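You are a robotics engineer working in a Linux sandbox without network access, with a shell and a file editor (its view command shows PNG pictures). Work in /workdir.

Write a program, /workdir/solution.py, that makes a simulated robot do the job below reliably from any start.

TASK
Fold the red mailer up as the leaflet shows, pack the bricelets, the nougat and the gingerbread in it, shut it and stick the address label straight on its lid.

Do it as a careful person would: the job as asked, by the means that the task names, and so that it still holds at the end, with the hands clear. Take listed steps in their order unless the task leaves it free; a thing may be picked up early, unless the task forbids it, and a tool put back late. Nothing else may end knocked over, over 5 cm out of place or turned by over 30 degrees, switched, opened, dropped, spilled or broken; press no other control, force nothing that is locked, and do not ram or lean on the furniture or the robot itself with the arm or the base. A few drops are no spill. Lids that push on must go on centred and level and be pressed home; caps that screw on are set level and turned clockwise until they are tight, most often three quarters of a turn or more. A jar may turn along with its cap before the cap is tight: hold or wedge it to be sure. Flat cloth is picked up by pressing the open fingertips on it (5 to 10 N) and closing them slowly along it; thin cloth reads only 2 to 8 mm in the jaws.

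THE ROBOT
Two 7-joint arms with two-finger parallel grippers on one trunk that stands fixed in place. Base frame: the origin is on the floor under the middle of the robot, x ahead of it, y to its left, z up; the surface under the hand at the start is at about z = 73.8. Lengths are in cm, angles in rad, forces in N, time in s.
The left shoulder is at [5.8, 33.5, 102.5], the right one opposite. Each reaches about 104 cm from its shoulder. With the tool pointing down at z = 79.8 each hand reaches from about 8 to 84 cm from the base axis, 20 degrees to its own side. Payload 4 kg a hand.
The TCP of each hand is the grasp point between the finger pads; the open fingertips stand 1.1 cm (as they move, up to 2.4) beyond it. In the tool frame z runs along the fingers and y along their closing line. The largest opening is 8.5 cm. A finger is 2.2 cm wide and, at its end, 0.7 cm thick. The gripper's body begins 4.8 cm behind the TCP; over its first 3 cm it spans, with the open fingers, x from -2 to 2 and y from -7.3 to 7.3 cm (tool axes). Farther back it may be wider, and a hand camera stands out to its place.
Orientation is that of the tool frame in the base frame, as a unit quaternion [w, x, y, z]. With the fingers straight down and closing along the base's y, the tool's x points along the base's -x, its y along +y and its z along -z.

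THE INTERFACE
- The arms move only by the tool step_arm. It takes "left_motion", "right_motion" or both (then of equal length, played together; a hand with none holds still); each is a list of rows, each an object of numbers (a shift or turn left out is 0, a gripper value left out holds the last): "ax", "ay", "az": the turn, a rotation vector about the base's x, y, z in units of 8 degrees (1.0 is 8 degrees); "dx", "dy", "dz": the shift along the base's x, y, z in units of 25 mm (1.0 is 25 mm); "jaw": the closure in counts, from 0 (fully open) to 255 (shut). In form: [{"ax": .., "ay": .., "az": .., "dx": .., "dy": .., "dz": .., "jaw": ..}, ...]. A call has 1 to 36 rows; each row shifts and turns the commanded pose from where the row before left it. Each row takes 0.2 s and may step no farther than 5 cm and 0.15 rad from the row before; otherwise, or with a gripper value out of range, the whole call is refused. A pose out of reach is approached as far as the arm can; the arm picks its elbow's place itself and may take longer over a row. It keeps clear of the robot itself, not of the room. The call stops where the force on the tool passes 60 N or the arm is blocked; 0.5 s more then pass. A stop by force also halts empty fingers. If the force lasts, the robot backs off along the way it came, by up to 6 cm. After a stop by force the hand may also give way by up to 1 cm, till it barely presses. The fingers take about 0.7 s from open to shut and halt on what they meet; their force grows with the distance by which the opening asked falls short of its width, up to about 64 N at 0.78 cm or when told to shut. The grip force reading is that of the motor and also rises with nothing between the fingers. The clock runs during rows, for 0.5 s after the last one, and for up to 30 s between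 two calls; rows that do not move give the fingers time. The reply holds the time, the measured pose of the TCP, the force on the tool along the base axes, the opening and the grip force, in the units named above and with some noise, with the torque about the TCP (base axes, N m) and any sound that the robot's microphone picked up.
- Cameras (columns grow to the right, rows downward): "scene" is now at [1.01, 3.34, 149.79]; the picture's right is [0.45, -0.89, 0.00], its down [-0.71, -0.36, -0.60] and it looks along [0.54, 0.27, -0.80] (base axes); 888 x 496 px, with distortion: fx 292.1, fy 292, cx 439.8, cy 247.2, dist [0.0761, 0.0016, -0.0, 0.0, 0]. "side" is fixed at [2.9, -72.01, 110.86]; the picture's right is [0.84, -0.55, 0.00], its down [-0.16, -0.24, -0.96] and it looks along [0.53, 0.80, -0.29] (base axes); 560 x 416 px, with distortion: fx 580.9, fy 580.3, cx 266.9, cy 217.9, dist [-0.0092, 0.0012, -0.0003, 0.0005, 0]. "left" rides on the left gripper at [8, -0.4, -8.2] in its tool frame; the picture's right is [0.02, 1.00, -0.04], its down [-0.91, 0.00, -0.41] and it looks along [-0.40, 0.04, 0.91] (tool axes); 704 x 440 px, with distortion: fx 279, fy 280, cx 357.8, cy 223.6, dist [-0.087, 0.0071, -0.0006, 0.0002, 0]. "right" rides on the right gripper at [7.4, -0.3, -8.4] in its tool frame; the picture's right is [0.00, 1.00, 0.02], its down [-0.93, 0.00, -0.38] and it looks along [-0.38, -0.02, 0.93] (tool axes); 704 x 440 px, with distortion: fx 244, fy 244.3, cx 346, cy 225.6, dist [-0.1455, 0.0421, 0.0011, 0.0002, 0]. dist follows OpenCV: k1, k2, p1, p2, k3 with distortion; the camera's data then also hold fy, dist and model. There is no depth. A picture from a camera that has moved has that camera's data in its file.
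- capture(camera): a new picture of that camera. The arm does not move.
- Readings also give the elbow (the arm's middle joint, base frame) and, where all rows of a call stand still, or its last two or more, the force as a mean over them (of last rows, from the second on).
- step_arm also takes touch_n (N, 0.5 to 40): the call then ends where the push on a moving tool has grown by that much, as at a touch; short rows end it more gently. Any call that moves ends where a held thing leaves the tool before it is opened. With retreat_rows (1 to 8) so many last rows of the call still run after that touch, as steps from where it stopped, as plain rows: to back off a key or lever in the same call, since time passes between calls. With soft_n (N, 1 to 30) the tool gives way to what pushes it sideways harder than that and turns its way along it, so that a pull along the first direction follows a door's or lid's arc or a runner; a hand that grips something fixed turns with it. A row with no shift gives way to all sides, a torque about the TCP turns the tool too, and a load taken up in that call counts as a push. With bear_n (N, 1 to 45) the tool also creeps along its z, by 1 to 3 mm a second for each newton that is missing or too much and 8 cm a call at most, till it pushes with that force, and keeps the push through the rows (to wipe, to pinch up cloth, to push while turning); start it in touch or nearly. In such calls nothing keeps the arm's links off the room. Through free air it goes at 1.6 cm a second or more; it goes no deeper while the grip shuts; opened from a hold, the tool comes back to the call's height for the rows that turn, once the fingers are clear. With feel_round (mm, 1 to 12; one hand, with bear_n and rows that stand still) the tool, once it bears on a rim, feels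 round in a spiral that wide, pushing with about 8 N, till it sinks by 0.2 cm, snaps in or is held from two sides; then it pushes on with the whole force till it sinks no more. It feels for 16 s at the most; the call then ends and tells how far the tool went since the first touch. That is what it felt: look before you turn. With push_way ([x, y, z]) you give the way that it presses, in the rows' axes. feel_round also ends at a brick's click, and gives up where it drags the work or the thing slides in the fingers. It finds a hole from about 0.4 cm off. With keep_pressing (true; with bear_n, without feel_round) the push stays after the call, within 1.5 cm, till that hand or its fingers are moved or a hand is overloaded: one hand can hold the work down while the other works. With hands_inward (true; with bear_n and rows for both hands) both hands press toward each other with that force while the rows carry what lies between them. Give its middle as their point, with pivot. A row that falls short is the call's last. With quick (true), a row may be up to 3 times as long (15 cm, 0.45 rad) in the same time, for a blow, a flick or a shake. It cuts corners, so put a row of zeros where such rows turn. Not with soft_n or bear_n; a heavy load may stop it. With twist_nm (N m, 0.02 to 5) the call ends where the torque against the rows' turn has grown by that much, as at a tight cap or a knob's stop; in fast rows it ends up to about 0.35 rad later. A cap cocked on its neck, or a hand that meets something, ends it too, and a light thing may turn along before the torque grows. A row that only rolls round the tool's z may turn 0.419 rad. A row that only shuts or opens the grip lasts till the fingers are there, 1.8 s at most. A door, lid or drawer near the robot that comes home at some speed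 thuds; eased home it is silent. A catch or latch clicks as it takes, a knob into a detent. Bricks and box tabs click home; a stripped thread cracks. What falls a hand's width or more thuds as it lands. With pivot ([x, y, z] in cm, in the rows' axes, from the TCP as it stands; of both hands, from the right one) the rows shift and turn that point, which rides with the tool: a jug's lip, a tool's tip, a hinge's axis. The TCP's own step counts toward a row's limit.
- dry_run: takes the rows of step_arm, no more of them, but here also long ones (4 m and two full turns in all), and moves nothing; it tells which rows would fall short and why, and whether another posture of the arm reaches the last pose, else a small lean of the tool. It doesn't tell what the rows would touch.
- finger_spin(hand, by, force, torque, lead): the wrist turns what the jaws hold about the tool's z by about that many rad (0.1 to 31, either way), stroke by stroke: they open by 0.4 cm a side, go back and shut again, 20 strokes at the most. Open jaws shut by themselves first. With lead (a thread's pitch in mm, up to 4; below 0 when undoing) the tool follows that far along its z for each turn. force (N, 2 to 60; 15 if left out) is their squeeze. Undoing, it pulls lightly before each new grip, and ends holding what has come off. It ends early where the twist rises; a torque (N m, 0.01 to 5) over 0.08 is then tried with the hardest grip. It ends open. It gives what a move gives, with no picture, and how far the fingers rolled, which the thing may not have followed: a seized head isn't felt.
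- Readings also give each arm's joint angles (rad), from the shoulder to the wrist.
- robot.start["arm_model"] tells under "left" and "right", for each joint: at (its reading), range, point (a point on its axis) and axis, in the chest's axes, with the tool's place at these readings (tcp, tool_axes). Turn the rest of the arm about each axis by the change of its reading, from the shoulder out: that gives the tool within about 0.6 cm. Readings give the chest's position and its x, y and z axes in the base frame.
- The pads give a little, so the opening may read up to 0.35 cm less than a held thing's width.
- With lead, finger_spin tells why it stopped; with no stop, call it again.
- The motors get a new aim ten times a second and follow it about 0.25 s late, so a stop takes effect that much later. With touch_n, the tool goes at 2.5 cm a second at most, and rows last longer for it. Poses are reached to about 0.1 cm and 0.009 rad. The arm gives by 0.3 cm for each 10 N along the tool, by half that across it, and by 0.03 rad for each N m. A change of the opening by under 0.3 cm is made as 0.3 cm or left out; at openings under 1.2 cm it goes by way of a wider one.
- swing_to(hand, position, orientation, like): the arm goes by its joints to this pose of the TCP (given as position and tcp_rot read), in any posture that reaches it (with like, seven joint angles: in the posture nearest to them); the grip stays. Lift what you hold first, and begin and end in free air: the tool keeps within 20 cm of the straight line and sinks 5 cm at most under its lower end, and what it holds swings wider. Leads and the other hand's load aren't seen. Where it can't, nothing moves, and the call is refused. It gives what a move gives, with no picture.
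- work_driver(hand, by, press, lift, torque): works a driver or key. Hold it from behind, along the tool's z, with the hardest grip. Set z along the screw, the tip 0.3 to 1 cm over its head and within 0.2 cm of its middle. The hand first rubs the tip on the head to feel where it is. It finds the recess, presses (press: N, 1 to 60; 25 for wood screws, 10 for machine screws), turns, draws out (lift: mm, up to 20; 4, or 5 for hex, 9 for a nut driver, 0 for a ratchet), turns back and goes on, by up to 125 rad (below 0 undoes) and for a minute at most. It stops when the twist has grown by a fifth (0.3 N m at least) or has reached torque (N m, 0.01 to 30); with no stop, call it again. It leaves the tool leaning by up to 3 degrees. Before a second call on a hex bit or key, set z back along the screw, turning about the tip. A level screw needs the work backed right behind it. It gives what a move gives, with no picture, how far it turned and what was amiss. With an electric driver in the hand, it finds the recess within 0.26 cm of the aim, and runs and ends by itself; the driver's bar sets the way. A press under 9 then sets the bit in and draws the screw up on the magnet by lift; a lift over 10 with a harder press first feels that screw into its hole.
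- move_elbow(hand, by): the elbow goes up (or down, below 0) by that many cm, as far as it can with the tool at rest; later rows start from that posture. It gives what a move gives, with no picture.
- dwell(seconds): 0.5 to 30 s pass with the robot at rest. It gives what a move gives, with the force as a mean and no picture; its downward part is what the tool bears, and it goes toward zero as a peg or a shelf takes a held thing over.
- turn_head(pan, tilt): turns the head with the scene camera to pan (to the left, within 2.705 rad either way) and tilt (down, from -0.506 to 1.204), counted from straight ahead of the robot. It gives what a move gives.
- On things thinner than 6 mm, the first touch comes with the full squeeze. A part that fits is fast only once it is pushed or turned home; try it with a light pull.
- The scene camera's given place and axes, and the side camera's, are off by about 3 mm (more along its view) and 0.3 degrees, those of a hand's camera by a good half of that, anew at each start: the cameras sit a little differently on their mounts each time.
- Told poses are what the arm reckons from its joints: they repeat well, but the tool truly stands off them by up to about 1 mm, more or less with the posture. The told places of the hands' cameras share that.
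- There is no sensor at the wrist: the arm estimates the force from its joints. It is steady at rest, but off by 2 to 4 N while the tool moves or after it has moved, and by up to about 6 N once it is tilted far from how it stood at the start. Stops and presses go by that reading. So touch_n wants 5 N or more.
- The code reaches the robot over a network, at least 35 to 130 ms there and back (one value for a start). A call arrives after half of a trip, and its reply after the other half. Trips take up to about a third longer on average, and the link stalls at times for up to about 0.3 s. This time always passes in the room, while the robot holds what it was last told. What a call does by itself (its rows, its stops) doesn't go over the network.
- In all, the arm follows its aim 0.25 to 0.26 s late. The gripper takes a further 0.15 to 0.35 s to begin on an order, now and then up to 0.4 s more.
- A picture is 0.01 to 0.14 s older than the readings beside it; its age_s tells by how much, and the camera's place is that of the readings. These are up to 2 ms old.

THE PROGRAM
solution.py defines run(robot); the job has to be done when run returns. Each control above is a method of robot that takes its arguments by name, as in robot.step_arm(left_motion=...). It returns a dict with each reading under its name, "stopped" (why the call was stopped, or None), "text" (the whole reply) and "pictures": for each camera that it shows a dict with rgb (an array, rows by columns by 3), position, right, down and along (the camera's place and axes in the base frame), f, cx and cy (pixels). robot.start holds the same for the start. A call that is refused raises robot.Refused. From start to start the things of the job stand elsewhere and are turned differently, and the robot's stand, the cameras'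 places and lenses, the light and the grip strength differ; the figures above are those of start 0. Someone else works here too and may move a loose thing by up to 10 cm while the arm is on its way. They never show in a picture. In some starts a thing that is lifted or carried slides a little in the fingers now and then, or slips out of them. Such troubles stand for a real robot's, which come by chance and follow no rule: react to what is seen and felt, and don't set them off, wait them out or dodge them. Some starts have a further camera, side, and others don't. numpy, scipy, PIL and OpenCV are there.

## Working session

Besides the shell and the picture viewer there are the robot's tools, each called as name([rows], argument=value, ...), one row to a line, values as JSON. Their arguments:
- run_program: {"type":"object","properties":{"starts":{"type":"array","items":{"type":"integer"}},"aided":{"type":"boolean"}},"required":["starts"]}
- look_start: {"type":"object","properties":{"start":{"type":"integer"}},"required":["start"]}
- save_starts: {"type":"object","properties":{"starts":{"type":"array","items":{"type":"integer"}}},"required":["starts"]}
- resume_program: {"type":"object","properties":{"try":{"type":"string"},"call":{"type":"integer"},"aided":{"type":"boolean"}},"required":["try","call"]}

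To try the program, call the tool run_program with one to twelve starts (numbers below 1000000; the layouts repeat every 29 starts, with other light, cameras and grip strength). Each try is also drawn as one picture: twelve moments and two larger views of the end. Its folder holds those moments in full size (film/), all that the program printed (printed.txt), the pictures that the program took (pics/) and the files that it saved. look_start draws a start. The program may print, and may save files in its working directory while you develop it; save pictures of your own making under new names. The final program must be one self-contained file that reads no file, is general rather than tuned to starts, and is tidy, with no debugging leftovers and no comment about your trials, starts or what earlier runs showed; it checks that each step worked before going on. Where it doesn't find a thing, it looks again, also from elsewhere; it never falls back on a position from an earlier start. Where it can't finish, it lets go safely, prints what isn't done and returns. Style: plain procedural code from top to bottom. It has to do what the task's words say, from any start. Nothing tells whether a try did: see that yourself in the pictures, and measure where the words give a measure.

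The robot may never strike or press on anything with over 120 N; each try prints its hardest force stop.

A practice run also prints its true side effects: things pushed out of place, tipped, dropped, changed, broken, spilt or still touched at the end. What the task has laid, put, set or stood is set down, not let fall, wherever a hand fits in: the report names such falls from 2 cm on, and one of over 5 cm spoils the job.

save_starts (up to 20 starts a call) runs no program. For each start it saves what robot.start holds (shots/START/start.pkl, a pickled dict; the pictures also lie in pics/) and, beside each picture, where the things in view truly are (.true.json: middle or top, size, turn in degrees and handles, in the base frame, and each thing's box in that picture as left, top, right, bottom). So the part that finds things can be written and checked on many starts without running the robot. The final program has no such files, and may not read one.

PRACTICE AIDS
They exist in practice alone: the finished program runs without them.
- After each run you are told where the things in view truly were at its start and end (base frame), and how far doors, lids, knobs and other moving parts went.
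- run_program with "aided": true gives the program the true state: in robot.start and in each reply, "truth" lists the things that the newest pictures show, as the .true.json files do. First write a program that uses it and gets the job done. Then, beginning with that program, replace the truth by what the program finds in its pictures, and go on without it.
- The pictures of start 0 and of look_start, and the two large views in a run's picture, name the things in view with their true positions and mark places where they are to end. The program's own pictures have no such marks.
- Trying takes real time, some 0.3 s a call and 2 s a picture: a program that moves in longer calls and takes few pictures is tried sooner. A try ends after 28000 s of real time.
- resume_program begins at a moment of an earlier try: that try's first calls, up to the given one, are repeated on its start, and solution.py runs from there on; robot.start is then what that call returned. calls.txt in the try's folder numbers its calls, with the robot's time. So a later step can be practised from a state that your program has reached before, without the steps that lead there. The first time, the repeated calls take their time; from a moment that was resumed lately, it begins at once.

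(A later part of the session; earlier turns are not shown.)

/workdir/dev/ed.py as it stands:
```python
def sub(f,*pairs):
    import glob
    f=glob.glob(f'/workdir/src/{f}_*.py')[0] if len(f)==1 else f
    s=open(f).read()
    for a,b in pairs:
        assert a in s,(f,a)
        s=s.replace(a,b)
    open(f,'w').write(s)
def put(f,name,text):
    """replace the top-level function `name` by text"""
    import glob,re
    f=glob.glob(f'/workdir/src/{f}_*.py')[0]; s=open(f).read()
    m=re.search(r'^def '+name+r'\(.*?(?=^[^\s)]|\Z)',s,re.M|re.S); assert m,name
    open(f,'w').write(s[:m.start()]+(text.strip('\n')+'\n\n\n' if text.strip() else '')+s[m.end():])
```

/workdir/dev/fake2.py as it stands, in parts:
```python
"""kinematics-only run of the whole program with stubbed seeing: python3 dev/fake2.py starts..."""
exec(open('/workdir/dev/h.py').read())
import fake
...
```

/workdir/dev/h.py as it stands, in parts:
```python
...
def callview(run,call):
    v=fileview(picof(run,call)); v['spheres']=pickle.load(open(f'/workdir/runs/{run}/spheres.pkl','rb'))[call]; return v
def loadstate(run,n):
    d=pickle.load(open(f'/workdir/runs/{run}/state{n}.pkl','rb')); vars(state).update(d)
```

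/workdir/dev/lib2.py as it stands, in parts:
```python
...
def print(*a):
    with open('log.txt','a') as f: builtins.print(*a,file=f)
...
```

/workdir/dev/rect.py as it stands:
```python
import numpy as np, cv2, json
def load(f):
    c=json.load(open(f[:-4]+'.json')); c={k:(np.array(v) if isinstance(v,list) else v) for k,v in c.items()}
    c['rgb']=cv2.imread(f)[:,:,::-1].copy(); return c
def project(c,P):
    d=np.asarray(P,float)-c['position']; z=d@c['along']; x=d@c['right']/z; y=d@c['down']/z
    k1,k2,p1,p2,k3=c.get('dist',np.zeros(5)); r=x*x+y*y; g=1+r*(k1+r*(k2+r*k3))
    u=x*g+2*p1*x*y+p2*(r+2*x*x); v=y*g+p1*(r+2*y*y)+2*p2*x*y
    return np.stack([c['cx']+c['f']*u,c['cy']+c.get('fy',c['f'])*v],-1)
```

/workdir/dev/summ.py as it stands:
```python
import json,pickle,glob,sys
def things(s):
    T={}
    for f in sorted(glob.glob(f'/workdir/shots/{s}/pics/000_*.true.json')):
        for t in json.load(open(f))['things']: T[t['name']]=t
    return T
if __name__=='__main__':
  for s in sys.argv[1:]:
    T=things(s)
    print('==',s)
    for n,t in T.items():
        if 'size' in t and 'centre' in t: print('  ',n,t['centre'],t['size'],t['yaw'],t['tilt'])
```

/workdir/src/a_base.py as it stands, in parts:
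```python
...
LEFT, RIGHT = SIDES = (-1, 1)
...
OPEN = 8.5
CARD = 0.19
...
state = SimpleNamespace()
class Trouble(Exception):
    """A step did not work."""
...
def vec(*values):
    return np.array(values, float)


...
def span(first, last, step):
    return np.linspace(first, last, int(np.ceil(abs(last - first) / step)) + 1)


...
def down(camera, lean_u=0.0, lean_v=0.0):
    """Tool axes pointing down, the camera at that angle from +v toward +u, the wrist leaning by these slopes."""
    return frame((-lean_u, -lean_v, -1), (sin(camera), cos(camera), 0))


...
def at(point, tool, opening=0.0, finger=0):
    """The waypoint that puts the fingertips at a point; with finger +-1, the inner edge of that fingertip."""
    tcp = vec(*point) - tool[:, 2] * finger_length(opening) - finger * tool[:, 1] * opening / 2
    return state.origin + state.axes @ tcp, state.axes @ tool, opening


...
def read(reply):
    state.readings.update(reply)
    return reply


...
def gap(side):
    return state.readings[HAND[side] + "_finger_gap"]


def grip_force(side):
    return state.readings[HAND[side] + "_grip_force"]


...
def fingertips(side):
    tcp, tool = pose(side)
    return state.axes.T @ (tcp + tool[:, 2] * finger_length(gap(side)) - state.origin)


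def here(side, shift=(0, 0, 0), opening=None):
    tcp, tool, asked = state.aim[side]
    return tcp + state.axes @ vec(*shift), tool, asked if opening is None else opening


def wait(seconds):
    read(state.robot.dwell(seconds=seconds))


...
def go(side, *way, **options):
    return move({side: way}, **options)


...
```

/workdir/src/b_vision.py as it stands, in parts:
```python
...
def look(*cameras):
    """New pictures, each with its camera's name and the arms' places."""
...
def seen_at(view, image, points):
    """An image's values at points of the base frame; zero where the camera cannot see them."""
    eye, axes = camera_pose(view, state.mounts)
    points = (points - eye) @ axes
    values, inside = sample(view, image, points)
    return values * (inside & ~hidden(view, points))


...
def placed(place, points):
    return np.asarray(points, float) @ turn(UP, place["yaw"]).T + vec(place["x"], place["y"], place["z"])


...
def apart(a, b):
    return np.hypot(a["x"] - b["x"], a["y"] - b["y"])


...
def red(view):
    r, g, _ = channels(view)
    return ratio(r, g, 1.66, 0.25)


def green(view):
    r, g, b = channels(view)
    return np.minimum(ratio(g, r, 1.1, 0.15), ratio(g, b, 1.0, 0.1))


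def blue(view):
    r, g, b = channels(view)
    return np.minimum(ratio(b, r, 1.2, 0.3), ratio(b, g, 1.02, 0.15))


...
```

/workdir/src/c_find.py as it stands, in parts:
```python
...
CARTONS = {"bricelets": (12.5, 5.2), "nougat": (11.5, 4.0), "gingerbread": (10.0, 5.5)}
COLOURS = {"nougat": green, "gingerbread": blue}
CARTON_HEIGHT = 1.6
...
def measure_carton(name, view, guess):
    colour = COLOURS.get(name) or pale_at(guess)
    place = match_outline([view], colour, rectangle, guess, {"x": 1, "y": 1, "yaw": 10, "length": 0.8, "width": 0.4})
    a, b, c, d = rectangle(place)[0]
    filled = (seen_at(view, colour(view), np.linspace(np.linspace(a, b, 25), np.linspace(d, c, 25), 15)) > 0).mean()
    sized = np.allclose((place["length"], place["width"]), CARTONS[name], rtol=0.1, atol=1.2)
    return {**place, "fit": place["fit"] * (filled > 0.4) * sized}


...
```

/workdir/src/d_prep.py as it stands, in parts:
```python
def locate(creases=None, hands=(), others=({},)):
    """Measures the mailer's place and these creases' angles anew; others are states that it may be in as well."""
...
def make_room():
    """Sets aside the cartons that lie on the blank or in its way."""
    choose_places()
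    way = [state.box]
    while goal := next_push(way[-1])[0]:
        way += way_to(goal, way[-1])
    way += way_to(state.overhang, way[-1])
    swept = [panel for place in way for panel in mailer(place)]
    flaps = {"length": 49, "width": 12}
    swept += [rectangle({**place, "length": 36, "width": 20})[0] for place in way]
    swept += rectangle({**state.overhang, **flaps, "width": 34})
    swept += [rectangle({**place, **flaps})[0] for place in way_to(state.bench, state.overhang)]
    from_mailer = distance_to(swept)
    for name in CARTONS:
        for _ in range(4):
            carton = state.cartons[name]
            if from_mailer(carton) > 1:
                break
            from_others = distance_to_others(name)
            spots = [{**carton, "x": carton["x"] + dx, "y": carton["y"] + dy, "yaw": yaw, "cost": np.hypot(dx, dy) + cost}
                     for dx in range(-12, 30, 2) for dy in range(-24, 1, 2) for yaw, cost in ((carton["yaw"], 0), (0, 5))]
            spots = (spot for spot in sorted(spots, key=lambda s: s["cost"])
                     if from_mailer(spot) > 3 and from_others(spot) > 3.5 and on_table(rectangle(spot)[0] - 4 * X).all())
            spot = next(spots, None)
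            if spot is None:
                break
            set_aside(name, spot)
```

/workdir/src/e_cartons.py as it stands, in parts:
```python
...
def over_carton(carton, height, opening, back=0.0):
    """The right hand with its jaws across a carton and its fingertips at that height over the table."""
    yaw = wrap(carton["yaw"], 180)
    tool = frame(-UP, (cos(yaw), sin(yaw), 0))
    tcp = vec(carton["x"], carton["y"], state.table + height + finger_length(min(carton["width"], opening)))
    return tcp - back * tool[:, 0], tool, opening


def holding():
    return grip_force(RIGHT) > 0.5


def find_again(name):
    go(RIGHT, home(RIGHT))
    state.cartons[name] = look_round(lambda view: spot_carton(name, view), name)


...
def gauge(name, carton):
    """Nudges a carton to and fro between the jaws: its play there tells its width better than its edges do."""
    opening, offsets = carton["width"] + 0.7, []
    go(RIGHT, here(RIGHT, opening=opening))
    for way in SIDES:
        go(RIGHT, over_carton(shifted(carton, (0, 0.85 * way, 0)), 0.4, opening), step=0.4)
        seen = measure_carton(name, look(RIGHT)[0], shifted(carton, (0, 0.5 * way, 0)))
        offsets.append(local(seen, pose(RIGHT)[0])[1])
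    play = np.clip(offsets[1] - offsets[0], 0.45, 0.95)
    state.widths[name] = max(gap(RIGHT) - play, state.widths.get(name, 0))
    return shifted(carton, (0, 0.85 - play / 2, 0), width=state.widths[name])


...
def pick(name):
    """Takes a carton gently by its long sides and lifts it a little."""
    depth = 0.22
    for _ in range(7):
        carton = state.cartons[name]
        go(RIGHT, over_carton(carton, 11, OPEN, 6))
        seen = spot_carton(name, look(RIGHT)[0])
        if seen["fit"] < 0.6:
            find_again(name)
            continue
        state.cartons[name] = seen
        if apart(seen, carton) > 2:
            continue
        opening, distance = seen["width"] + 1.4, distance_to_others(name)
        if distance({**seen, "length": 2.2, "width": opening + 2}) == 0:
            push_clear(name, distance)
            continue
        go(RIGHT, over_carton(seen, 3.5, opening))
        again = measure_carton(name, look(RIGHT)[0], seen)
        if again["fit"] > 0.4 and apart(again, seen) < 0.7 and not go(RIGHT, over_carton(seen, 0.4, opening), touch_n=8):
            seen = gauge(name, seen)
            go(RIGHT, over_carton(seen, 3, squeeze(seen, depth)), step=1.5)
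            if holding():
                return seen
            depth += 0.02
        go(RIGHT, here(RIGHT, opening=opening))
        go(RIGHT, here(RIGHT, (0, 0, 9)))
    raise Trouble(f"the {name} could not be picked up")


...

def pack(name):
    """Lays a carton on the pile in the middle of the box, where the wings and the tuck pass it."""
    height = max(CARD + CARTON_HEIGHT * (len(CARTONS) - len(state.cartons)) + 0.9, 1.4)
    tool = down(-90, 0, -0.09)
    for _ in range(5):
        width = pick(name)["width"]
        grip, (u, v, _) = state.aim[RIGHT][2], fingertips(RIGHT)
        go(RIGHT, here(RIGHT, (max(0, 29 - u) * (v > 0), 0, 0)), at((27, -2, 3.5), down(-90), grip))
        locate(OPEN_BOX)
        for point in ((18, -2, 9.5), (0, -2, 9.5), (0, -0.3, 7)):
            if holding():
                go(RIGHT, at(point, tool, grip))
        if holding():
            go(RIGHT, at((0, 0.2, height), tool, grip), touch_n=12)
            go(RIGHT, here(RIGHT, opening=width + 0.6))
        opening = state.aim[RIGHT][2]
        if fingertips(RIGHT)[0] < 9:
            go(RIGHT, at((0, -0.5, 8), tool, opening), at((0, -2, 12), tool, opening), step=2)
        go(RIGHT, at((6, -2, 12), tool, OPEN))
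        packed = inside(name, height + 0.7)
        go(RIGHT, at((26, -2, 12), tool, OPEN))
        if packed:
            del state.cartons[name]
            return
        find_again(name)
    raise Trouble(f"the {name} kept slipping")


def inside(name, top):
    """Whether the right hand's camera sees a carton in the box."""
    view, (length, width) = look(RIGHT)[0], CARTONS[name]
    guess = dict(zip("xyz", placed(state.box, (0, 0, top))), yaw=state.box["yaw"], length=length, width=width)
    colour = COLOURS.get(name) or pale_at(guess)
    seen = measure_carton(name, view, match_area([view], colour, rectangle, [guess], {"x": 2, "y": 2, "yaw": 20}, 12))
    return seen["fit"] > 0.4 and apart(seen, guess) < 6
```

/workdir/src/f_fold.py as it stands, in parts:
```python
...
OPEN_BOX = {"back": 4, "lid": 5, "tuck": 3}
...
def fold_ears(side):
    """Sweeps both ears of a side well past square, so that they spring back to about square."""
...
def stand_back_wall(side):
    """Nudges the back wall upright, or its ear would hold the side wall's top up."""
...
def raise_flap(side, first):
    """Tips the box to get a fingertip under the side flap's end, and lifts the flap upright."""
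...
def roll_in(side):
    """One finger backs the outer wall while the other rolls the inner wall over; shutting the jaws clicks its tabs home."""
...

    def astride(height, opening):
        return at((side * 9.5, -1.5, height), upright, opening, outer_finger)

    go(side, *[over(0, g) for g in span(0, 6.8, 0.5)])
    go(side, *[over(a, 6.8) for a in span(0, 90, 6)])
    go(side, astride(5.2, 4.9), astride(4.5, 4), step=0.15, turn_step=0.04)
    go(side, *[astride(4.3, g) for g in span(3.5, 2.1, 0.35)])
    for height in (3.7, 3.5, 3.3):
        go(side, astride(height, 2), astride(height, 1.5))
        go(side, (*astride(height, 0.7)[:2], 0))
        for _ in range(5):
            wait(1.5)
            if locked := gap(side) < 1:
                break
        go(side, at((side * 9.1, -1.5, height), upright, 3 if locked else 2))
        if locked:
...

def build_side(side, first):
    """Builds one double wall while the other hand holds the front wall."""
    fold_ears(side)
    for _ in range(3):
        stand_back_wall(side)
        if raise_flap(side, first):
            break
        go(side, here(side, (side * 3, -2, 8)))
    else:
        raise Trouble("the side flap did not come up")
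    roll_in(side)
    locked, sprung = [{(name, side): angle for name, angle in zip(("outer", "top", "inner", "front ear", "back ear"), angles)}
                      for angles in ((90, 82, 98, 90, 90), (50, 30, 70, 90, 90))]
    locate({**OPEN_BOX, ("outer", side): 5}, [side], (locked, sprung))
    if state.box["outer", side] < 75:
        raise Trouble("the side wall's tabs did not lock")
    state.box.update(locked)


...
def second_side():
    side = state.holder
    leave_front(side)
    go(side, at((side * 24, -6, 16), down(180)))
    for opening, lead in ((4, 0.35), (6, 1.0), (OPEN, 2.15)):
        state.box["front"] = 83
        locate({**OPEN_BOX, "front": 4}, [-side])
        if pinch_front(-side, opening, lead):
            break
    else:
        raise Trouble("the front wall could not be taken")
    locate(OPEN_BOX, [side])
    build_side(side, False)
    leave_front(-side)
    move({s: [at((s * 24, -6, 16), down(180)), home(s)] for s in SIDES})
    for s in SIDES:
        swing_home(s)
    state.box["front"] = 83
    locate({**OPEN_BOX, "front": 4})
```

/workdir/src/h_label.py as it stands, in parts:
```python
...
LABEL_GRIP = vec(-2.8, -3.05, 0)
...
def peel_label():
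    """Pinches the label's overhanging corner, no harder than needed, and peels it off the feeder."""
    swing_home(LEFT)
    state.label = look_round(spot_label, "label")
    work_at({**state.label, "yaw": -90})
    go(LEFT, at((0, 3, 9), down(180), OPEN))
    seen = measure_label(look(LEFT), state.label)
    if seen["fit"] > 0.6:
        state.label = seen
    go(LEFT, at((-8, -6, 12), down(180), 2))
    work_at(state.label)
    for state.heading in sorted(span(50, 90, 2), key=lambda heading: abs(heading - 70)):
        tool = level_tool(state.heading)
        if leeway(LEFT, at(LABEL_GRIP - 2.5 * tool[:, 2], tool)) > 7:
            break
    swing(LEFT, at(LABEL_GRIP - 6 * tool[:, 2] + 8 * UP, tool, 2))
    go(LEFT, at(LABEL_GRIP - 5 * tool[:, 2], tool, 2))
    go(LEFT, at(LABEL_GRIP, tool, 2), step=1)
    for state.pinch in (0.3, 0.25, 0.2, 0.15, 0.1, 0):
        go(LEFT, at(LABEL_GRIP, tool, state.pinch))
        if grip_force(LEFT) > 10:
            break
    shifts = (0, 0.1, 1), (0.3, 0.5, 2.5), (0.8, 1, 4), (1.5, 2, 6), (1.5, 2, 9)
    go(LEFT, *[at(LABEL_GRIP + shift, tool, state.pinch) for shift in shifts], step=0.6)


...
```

```bash
cd /workdir && python3 - <<'EOF'
import sys; sys.path.insert(0,'dev')
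from ed import *
sub('c',('(filled > 0.4)','(filled > 0.3)'))
sub('e',('0.45, 0.95)','0.55, 0.9)'),('    depth = 0.22\n',''),('            depth += 0.02\n',''),('squeeze(seen, depth)','squeeze(seen)'))
put('e','squeeze','''
def squeeze(carton):
    """Shuts the jaws just enough to hold a soft carton, in one short step from rest."""
    for opening in carton["width"] - vec(0.32, 0.54, 0.76):
        go(RIGHT, over_carton(carton, 0.4, opening + 0.5))
        go(RIGHT, here(RIGHT, opening=opening))
        if grip_force(RIGHT) > 1.2:
            break
    return opening
''')
put('e','pack','''
def lay_in(width, height):
    """Carries the held carton over the side wall and sets it down in the box, with the knuckles clear of the front wall."""
    tool, grip = down(-90, 0, -0.09), state.aim[RIGHT][2]
    for point in ((18, -2, 9.5), (0, -2, 9.5), (0, -0.3, 7)):
        if holding():
            go(RIGHT, at(point, tool, grip))
    if holding():
        for v in vec(0, 0.4, 0.8) + (0.7 if height < 2 else 0.2):
            go(RIGHT, at((0, v, 5.5), tool, grip))
            if not go(RIGHT, at((0, v, height), tool, grip), touch_n=12) or fingertips(RIGHT)[2] < height + 0.7:
                break
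        go(RIGHT, here(RIGHT, opening=width + 0.6))
    opening = state.aim[RIGHT][2]
    if fingertips(RIGHT)[0] < 9:
        go(RIGHT, at((0, 0.3, 6.5), tool, opening), at((0, -0.5, 8), tool, opening), at((0, -2, 12), tool, opening), step=2)
    go(RIGHT, at((6, -2, 12), tool, OPEN))


def pack(name):
    """Lays a carton on the pile in the middle of the box, where the wings and the tuck pass it."""
    height = max(CARD + CARTON_HEIGHT * (len(CARTONS) - len(state.cartons)) + 0.9, 1.4)
    for _ in range(5):
        width = pick(name)["width"]
        u, v, _ = fingertips(RIGHT)
        go(RIGHT, here(RIGHT, (max(0, 29 - u) * (v > 0), 0, 0)), at((27, -2, 3.5), down(-90), state.aim[RIGHT][2]))
        locate(OPEN_BOX)
        lay_in(width, height)
        packed = inside(name, height + 0.7)
        go(RIGHT, here(RIGHT, (20, 0, 0)))
        if not packed:
            find_again(name)
        if packed or apart(state.cartons[name], state.box) < 7:
            del state.cartons[name]
            return
    raise Trouble(f"the {name} kept slipping")
''')
put('e','inside','')
sub('e',('def pack(name):','''def inside(name, top):
    """Whether the right hand's camera sees a carton's colour in the box."""
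    view = look(RIGHT)[0]
    colour = COLOURS[name](view) if name in COLOURS else -red(view)
    grid = np.stack(np.meshgrid(span(-7, 7, 0.25), span(-4, 4, 0.25), [top]), -1)
    return (seen_at(view, colour, placed(state.box, grid)) > 0).mean() > 0.04


def pack(name):'''))
sub('f',('''    for height in (3.7, 3.5, 3.3):''','''    for height in (3.7, 3.5, 3.3, 3.5, 3.3):'''),('''        for _ in range(5):
            wait(1.5)
            if locked := gap(side) < 1:''','''        for _ in range(4):
            wait(1.5)
            if locked := gap(side) < 0.82:'''))
EOF
python3 - <<'EOF'
exec(open('/workdir/dev/h.py').read())
import os
for s in (2,5,6,7,8,9):
    run=f'050_start{s}'; L=[int(l.split()[0][1:])+1 for l in open(f'/workdir/runs/{run}/log.txt') if 'pack:892' in l]; loadstate(run,8)
    for c in L[:3]:
        view=callview(run,c); grid = np.stack(np.meshgrid(span(-7, 7, 0.25), span(-4, 4, 0.25), [3.3]), -1)
        print([round((seen_at(view, colour, placed(state.box, grid)) > 0).mean().item(),2) for colour in (-red(view),green(view),blue(view))],end=' ')
    print()
EOF
cat src/d_prep.py src/g_lid.py
```

```text
[0.47, 0.0, 0.0] [0.5, 0.25, 0.0] [0.71, 0.0, 0.41] 
[0.45, 0.0, 0.0] [0.48, 0.17, 0.0] 
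[0.43, 0.0, 0.0] [0.47, 0.2, 0.0] [0.62, 0.0, 0.45] 
[0.47, 0.0, 0.0] [0.48, 0.14, 0.0] 
[0.47, 0.0, 0.0] [0.49, 0.11, 0.0] 
[0.48, 0.0, 0.0] [0.52, 0.26, 0.0] [0.58, 0.02, 0.34] 
def locate(creases=None, hands=(), others=({},)):
    """Measures the mailer's place and these creases' angles anew; others are states that it may be in as well."""
    spread = {"x": 1.5, "y": 1.5, "yaw": 4, **(creases or {})}
    guesses = [{**box, "x": box["x"] + dx, "y": box["y"] + dy}
               for box in ({**state.box, **other} for other in others) for dx in (0, -6, 6) for dy in (0, -6, 6)]
    for cameras, least in ((hands, 0.6), (SIDES, 0.4)):
        views = look("scene", *cameras)
        place = match_outline(views, red, mailer, match_area(views, red, mailer, guesses, spread, 36), spread)
        if place["fit"] > least:
            moved = apart(place, state.box) + abs(place["yaw"] - state.box["yaw"]) / 6
            state.box = place
            work_at(place)
            return moved
    raise Trouble("the mailer is not seen as it should be")


# ---------------------------------------------------------------- getting ready

def go_home():
    move({side: [home(side)] for side in SIDES})


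def look_round(find, what):
    """Looks for a thing with the head's camera, then with the head turned, then with the hands' cameras."""
    for pan, camera in ((0, "scene"), (0.35, "scene"), (-0.35, "scene"), (0, LEFT), (0, RIGHT)):
        if pan:
            read(state.robot.turn_head(pan=pan, tilt=1.0))
        view = look(camera)[0]
        if pan:
            read(state.robot.turn_head(pan=0, tilt=1.0))
        place = find(view)
        if place["fit"] > 0.6:
            return place
    raise Trouble(f"the {what} is not in sight")


def calibrate():
    """Feels the table's height and finds, on the flat blank, how the cameras sit on their mounts."""
    for _ in range(3):
        state.box = look_round(find_blank, "mailer")
        x, y, z = placed(state.box, (0, 5, 0))
        work_at({"x": min(x, 58), "y": y, "z": z, "yaw": -90})
        views = []
        for u, v, height, camera in ((14, -3, 27, 180), (12, 0, 17, 90), (13, 6, 24, 0)):
            move({side: [at((side * u, v, height), down(side * camera), OPEN)] for side in SIDES})
            views += look(*SIDES)
        side = LEFT if y > 0 else RIGHT
        work_at(state.box)
        move({side: [at((side * 2, 0, 12), down(0), OPEN)], -side: [home(-side)]})
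        go(side, at((side * 2, 0, 3), down(0), OPEN))
        touched = go(side, at((side * 2, 0, -2.5), down(0), OPEN), step=0.2, touch_n=8)
        height = state.origin[2] + fingertips(side)[2] - CARD
        go(side, here(side, (0, 0, 12)), home(side))
        if touched and locate() < 0.3:
            spread = {(name, k): size * error for name, size in (("scene", 1), ("left", 0.6), ("right", 0.6))
                      for k, error in enumerate((0.3, 0.3, 0.8, 0.3, 0.3, 0.3))}
            guess = {**state.box, "z": height, **dict.fromkeys(spread, 0)}
            place = match_outline(views + look("scene"), red, mailer, guess, {"x": 3, "y": 3, "yaw": 10, **spread},
                                  (2.5, 1.5, 1.0, 0.6, 0.4))
            if place["fit"] > 0.7:
                state.mounts = {key: place.pop(key) for key in spread}
                state.box, state.table = place, height
                return
    raise Trouble("the flat mailer could not be measured")


def survey():
    read(state.robot.turn_head(pan=0, tilt=1.0))
    state.aim = {side: (*pose(side), OPEN) for side in SIDES}
    for side in sorted(SIDES, key=lambda s: abs(pose(s)[0][1])):
        swing_home(side)
    calibrate()
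    state.edge = look_round(lambda view: find_edge(view, state.box), "table's edge")
    state.label = look_round(spot_label, "label")
    state.cartons = {name: look_round(lambda view: spot_carton(name, view), name) for name in CARTONS}


def choose_places():
    """Where to start the fold over the table's edge and where to go on: clear of the feeder, midway between the arms."""
    edge = state.edge
    feeder = local(edge, placed(state.label, [(u, v, 0) for u in (-6, 6) for v in (-2, 10.6)]))[:, 0].max()
    cartons = min(local(edge, rectangle(carton)[0])[:, 0].min() for carton in state.cartons.values())
    middle, depth, _ = local(edge, (53, 0, 0))
    u = max(feeder + 29.5, np.clip(cartons - 26.5, middle - 6, middle))
    state.overhang = dict(zip("xyz", placed(edge, (u, 8.5, 0))), yaw=edge["yaw"])
    state.bench = dict(zip("xyz", placed(edge, (u, max(depth, 10), 0))), yaw=-90)


def next_push(box):
    """Where the next push takes the blank toward the table's edge, and the point and outward direction that each hand pushes at."""
    u, v, _ = local(state.overhang, placed(box, (0, 0, 0)))
    yaw = wrap(box["yaw"] - state.overhang["yaw"])
    spots = {side: (vec(side * 15.9, 5.85, 0), Y) for side in SIDES}
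    if v > 1 and abs(yaw) < 3 * v:
        u, v, yaw = u + v * sin(yaw / 2), 0, 0
    elif v > 1 and yaw > 0:
        u, v = u + v * sin(yaw) / cos(yaw), 0
    elif abs(yaw) > 4:
        spots = {side: (vec(side * 14.45, -7.6 if side * yaw > 0 else 9.6, 0), side * X) for side in SIDES}
        pivot = np.clip(np.clip(u / sin(yaw), *(v - vec(6.5, -1)) / (1 - cos(yaw))), -4, 16)
        u, v, yaw = u - pivot * sin(yaw), v - pivot * (1 - cos(yaw)), 0
    else:
        return None, None
    return dict(zip("xyz", placed(state.overhang, (u, v, 0))), yaw=state.overhang["yaw"] + yaw), spots


def way_to(goal, start):
    """Places on the arc from one place to another."""
    yaw, shift = wrap(goal["yaw"] - start["yaw"]) + 1e-6, local(start, placed(goal, (0, 0, 0)))
    return [dict(zip("xyz", placed(start, turn(UP, (f - 1) * yaw / 2) @ shift * sin(f * yaw / 2) / sin(yaw / 2))),
                 yaw=start["yaw"] + f * yaw) for f in span(0, 1, 0.1)]


def distance_to(polygons):
    """A function that tells how near a rectangle comes to these polygons, seen from above."""
    free = np.ones((400, 400), np.uint8)
    for polygon in polygons:
        cv2.fillConvexPoly(free, np.round(2 * polygon[:, :2] + (100, 200)).astype(np.int32), 0)
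    distances = cv2.distanceTransform(free, cv2.DIST_L2, 5) / 2

    def distance(place):
        corners = rectangle(place)[0][:, :2]
        cells = np.round(2 * np.linspace(corners, np.roll(corners, 1, 0), 12) + (100, 200)).astype(int).clip(0, 399)
        return distances[cells[..., 1], cells[..., 0]].min()
    return distance


def make_room():
    """Sets aside the cartons that lie on the blank or in its way."""
    choose_places()
    way = [state.box]
    while goal := next_push(way[-1])[0]:
        way += way_to(goal, way[-1])
    way += way_to(state.overhang, way[-1])
    swept = [panel for place in way for panel in mailer(place)]
    flaps = {"length": 49, "width": 12}
    swept += [rectangle({**place, "length": 36, "width": 20})[0] for place in way]
    swept += rectangle({**state.overhang, **flaps, "width": 34})
    swept += [rectangle({**place, **flaps})[0] for place in way_to(state.bench, state.overhang)]
    from_mailer = distance_to(swept)
    for name in CARTONS:
        for _ in range(4):
            carton = state.cartons[name]
            if from_mailer(carton) > 1:
                break
            from_others = distance_to_others(name)
            spots = [{**carton, "x": carton["x"] + dx, "y": carton["y"] + dy, "yaw": yaw, "cost": np.hypot(dx, dy) + cost}
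                     for dx in range(-12, 30, 2) for dy in range(-24, 1, 2) for yaw, cost in ((carton["yaw"], 0), (0, 5))]
            spots = (spot for spot in sorted(spots, key=lambda s: s["cost"])
                     if from_mailer(spot) > 3 and from_others(spot) > 3.5 and on_table(rectangle(spot)[0] - 4 * X).all())
            spot = next(spots, None)
            if spot is None:
                break
            set_aside(name, spot)


# ---------------------------------------------------------------- the lid

FINGERTIPS = np.array([(i * x, j * y, z) for i in (-1, 1) for j in (-1, 1) for x, y, z in ((1.1, 0.7, 0), (0.7, 1.35, -0.5))])


def lid_end(lean, back=84):
    """The middle of the crease between lid and tuck, with the lid leaning forward from upright."""
    return vec(0, 5.85 + 7.2 * cos(back) - 11.4 * sin(lean), 0.1 + 7.2 * sin(back) + 11.4 * cos(lean))


def on_tuck(side, lean=-2.5, tuck=0.0, opening=0.0, radius=3.6):
    """The jaws over the tuck's end, with the tuck leaning forward from upright."""
    point = lid_end(lean) + vec(side * (2.24 + 0.35 * radius), -radius * sin(tuck), radius * cos(tuck))
    return at(point, turn(X, tuck) @ down(-side * 90, side * 0.35), opening)


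def fold_wing(side):
    """One hand steadies the lid by its tuck; the other folds a wing far enough in for it to pass the side wall."""
    def tool(angle):
        return down(180, side * 0.45, np.interp(angle, [60, 165], [0, -0.4]))

    def behind(angle):
        normal = vec(side * sin(angle), cos(angle), 0)
        finger = 0.1 + np.max(-FINGERTIPS @ tool(angle).T @ normal)
        return at(vec(side * (8.5 + 4.6 * cos(angle)), 6.9 - 4.6 * sin(angle), 13.8) + finger * normal, tool(angle))

    creases = {**OPEN_BOX, ("wing", side): 20}
    move({-side: [at((-side * 20, 0, 26), down(180, -side * 0.35), 5)], side: [at((side * 22, 2, 18), tool(0))]})
    for _ in range(3):
        locate(creases, [side])
        go(-side, on_tuck(-side, opening=5, radius=9), on_tuck(-side, opening=5))
        go(-side, *[on_tuck(-side, opening=g) for g in span(5, 0, 1)])
        wait(0.5)
        if pinching(-side):
            break
        go(-side, on_tuck(-side, opening=5, radius=9))
    else:
        raise Trouble("the tuck could not be taken")
    for farthest in (170, 174, 178):
        go(side, at((side * 19, 10.5, 15), tool(0)), *[behind(a) for a in span(-25, farthest, 12)])
        wait(3)
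        go(side, *[behind(a) for a in span(farthest, 80, 10)], at((side * 20, 0, 17), tool(0)))
        locate(creases, [side], ({("wing", side): 95}, {("wing", side): 10}))
        if state.box["wing", side] > 87:
            return
    raise Trouble("a wing did not stay folded")


def fold_wings():
    side = state.holder
    go(RIGHT, home(RIGHT))
    swing_home(RIGHT)
    fold_wing(side)
    go(-side, on_tuck(-side, opening=4))
    go(-side, on_tuck(-side, opening=4, radius=9), at((-side * 22, 2, 26), down(180, -side * 0.35)))
    fold_wing(-side)


def side_view(side):
    """Where a hand's camera sees the lid from the side."""
    return at((side * 24, 1, 12), down(side * 90, side * 0.4), OPEN)


def fold_tuck():
    """The hand that is still on the tuck turns it down while the other holds the box by its side wall."""
    side, tool = state.holder, down(180, 0, -0.25)
    u = -side * 9.08
    go(-side, at((-side * 16, -4, 14), tool, 3), at((u, -4.5, 10), tool, 3), at((u, -3.6, 5.3), tool, 3))
    go(-side, at((u, -3.6, 5.3), tool))
    go(side, *[on_tuck(side, -2.5 - 17.5 * f, 75 * f) for f in span(0, 1, 0.1)])
    wait(3)
    go(side, *[on_tuck(side, -20 + 16 * f, 75 - 25 * f) for f in span(0, 1, 0.2)])
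    go(side, on_tuck(side, -4, 50, 4))
    go(side, on_tuck(side, -4, 50, 4, 9))
    go(-side, at((u, -3.6, 5.3), tool, 3))
    go(-side, at((u, -4.5, 10), tool, 3), at((-side * 22, -3, 12), tool, 3))
    go(side, at((side * 6, 2, 28), down(-side * 90, side * 0.35), 4), at((side * 26, 0, 28), down(-side * 120), 4))
    swing_home(side)
    move({s: [side_view(s)] for s in SIDES})
    locate({**OPEN_BOX, "tuck": 15}, SIDES, ({"tuck": 54}, {"tuck": 10}))
    if state.box["tuck"] < 35:
        raise Trouble("the tuck did not stay folded")


def tuck_in(side):
    """Jaws astride the lid's end curl the tuck in behind the front wall, while the other hand backs the box."""
    def touching(point, pitch, opening, finger):
        tool = turn(X, pitch) @ down(side * 90, side * 0.4)
        return at(point + vec(side * 1.8, -0.4 * sin(pitch), 0.4 * cos(pitch)), tool, opening, finger * np.sign(tool[1, 1]))

    def astride(lean, fold, radius, pitch, opening=None, away=0.0):
        tuck = lean + fold
        away += 0.1 + max(0, 0.7 * cos(tuck - pitch), 1.35 * cos(tuck - pitch) - 0.5 * sin(tuck - pitch))
        point = lid_end(lean, 88) + radius * vec(0, -sin(tuck), cos(tuck)) + away * vec(0, cos(tuck), sin(tuck))
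        return touching(point, pitch, opening or radius * sin(fold) / cos(lean - pitch) + 0.2, -1)

    def on_lid(lean, pitch, opening):
        point = lid_end(lean, 88) + 3.3 * vec(0, sin(lean), -cos(lean)) + 0.1 * vec(0, cos(lean), sin(lean))
        return touching(point, pitch, opening, 1)

    lean, fold = np.clip(state.box["back"] + state.box["lid"] - 90, -10, 50), state.box["tuck"]
    backing = down(0, -side * 0.15, 0.1)
    move({side: [at((side * 20, 6, 28), down(side * 90, side * 0.4), OPEN), astride(lean, 47 - lean, 2.5, 0, OPEN, 5)],
          -side: [at((-side * 24, 8, 14), down(-side * 45), OPEN), at((-side * 24, 12, 12), down(0), OPEN)]})
    go(side, *[astride(lean + (50 - lean) * f, fold + (66 - fold) * f, 2 + 0.8 * f, 0, OPEN) for f in span(0, 1, 0.1)])
    go(-side, at((-side * 18, 11, 6), backing, OPEN), at((0, 10.5, 5), backing, OPEN))
    go(-side, at((0, 7, 5), backing, OPEN), step=1)
    go(side, *[astride(50 + 2 * f, 66 + 44 * f, 2.8 + 0.8 * f, 17 * f) for f in span(0, 1, 0.08)])
    go(side, *[astride(52 + 16 * f, 110 - 6 * f, 3.6 - 0.4 * f, 17 + 10 * f) for f in span(0, 1, 0.2)])
    go(side, on_lid(69, 20, 4.3))
    go(-side, at((0, 11, 8), backing, OPEN), at((-side * 18, 11, 18), backing, OPEN))
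    go(side, on_lid(69, 15, 4.6), on_lid(70, 0, 6.5), on_lid(72, 0, OPEN), step=0.5, turn_step=0.06)
    go(side, *[on_lid(a, 0, OPEN) for a in span(72, 93, 2)], touch_n=10)
    go(side, here(side, (side * 3, 0, 9)))


def shut_lid():
    for _ in range(3):
        tuck_in(state.holder)
        move({side: [side_view(side)] for side in SIDES})
        locate({"front": 3, "back": 3, "lid": 10, "tuck": 10}, SIDES,
               ({"back": 90, "lid": 90, "tuck": 90}, {"back": 88, "lid": 45, "tuck": 60}))
        if state.box["back"] + state.box["lid"] > 172:
            return
    raise Trouble("the lid did not stay shut")
```

```bash
cd /workdir && python3 - <<'EOF'
import sys; sys.path.insert(0,'dev')
from ed import *
sub('h',('''    for state.pinch in (0.3, 0.25, 0.2, 0.15, 0.1, 0):
''','''    for state.pinch in (0.27, 0.2, 0.13, 0):
        go(LEFT, at(LABEL_GRIP, tool, 1.3))
'''))
put('f','build_side','''
def check_side(side, hands):
    locked, sprung = [{(name, side): angle for name, angle in zip(("outer", "top", "inner", "front ear", "back ear"), angles)}
                      for angles in ((90, 82, 98, 90, 90), (50, 30, 70, 90, 90))]
    locate({**OPEN_BOX, ("outer", side): 5}, hands, (locked, sprung))
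    if state.box["outer", side] < 75:
        raise Trouble("a side wall's tabs did not lock")
    state.box.update(locked)


def build_side(side, first):
    """Builds one double wall while the other hand holds the front wall."""
    fold_ears(side)
    for _ in range(3):
        stand_back_wall(side)
        if raise_flap(side, first):
            break
        go(side, here(side, (side * 3, -2, 8)))
    else:
        raise Trouble("the side flap did not come up")
    roll_in(side)
    check_side(side, [side])
''')
sub('f',('''    state.box["front"] = 83
    locate({**OPEN_BOX, "front": 4})
''','''    state.box["front"] = 83
    check_side(-side, ())
'''))
EOF
dev/mk
```

```text
(no output)
```

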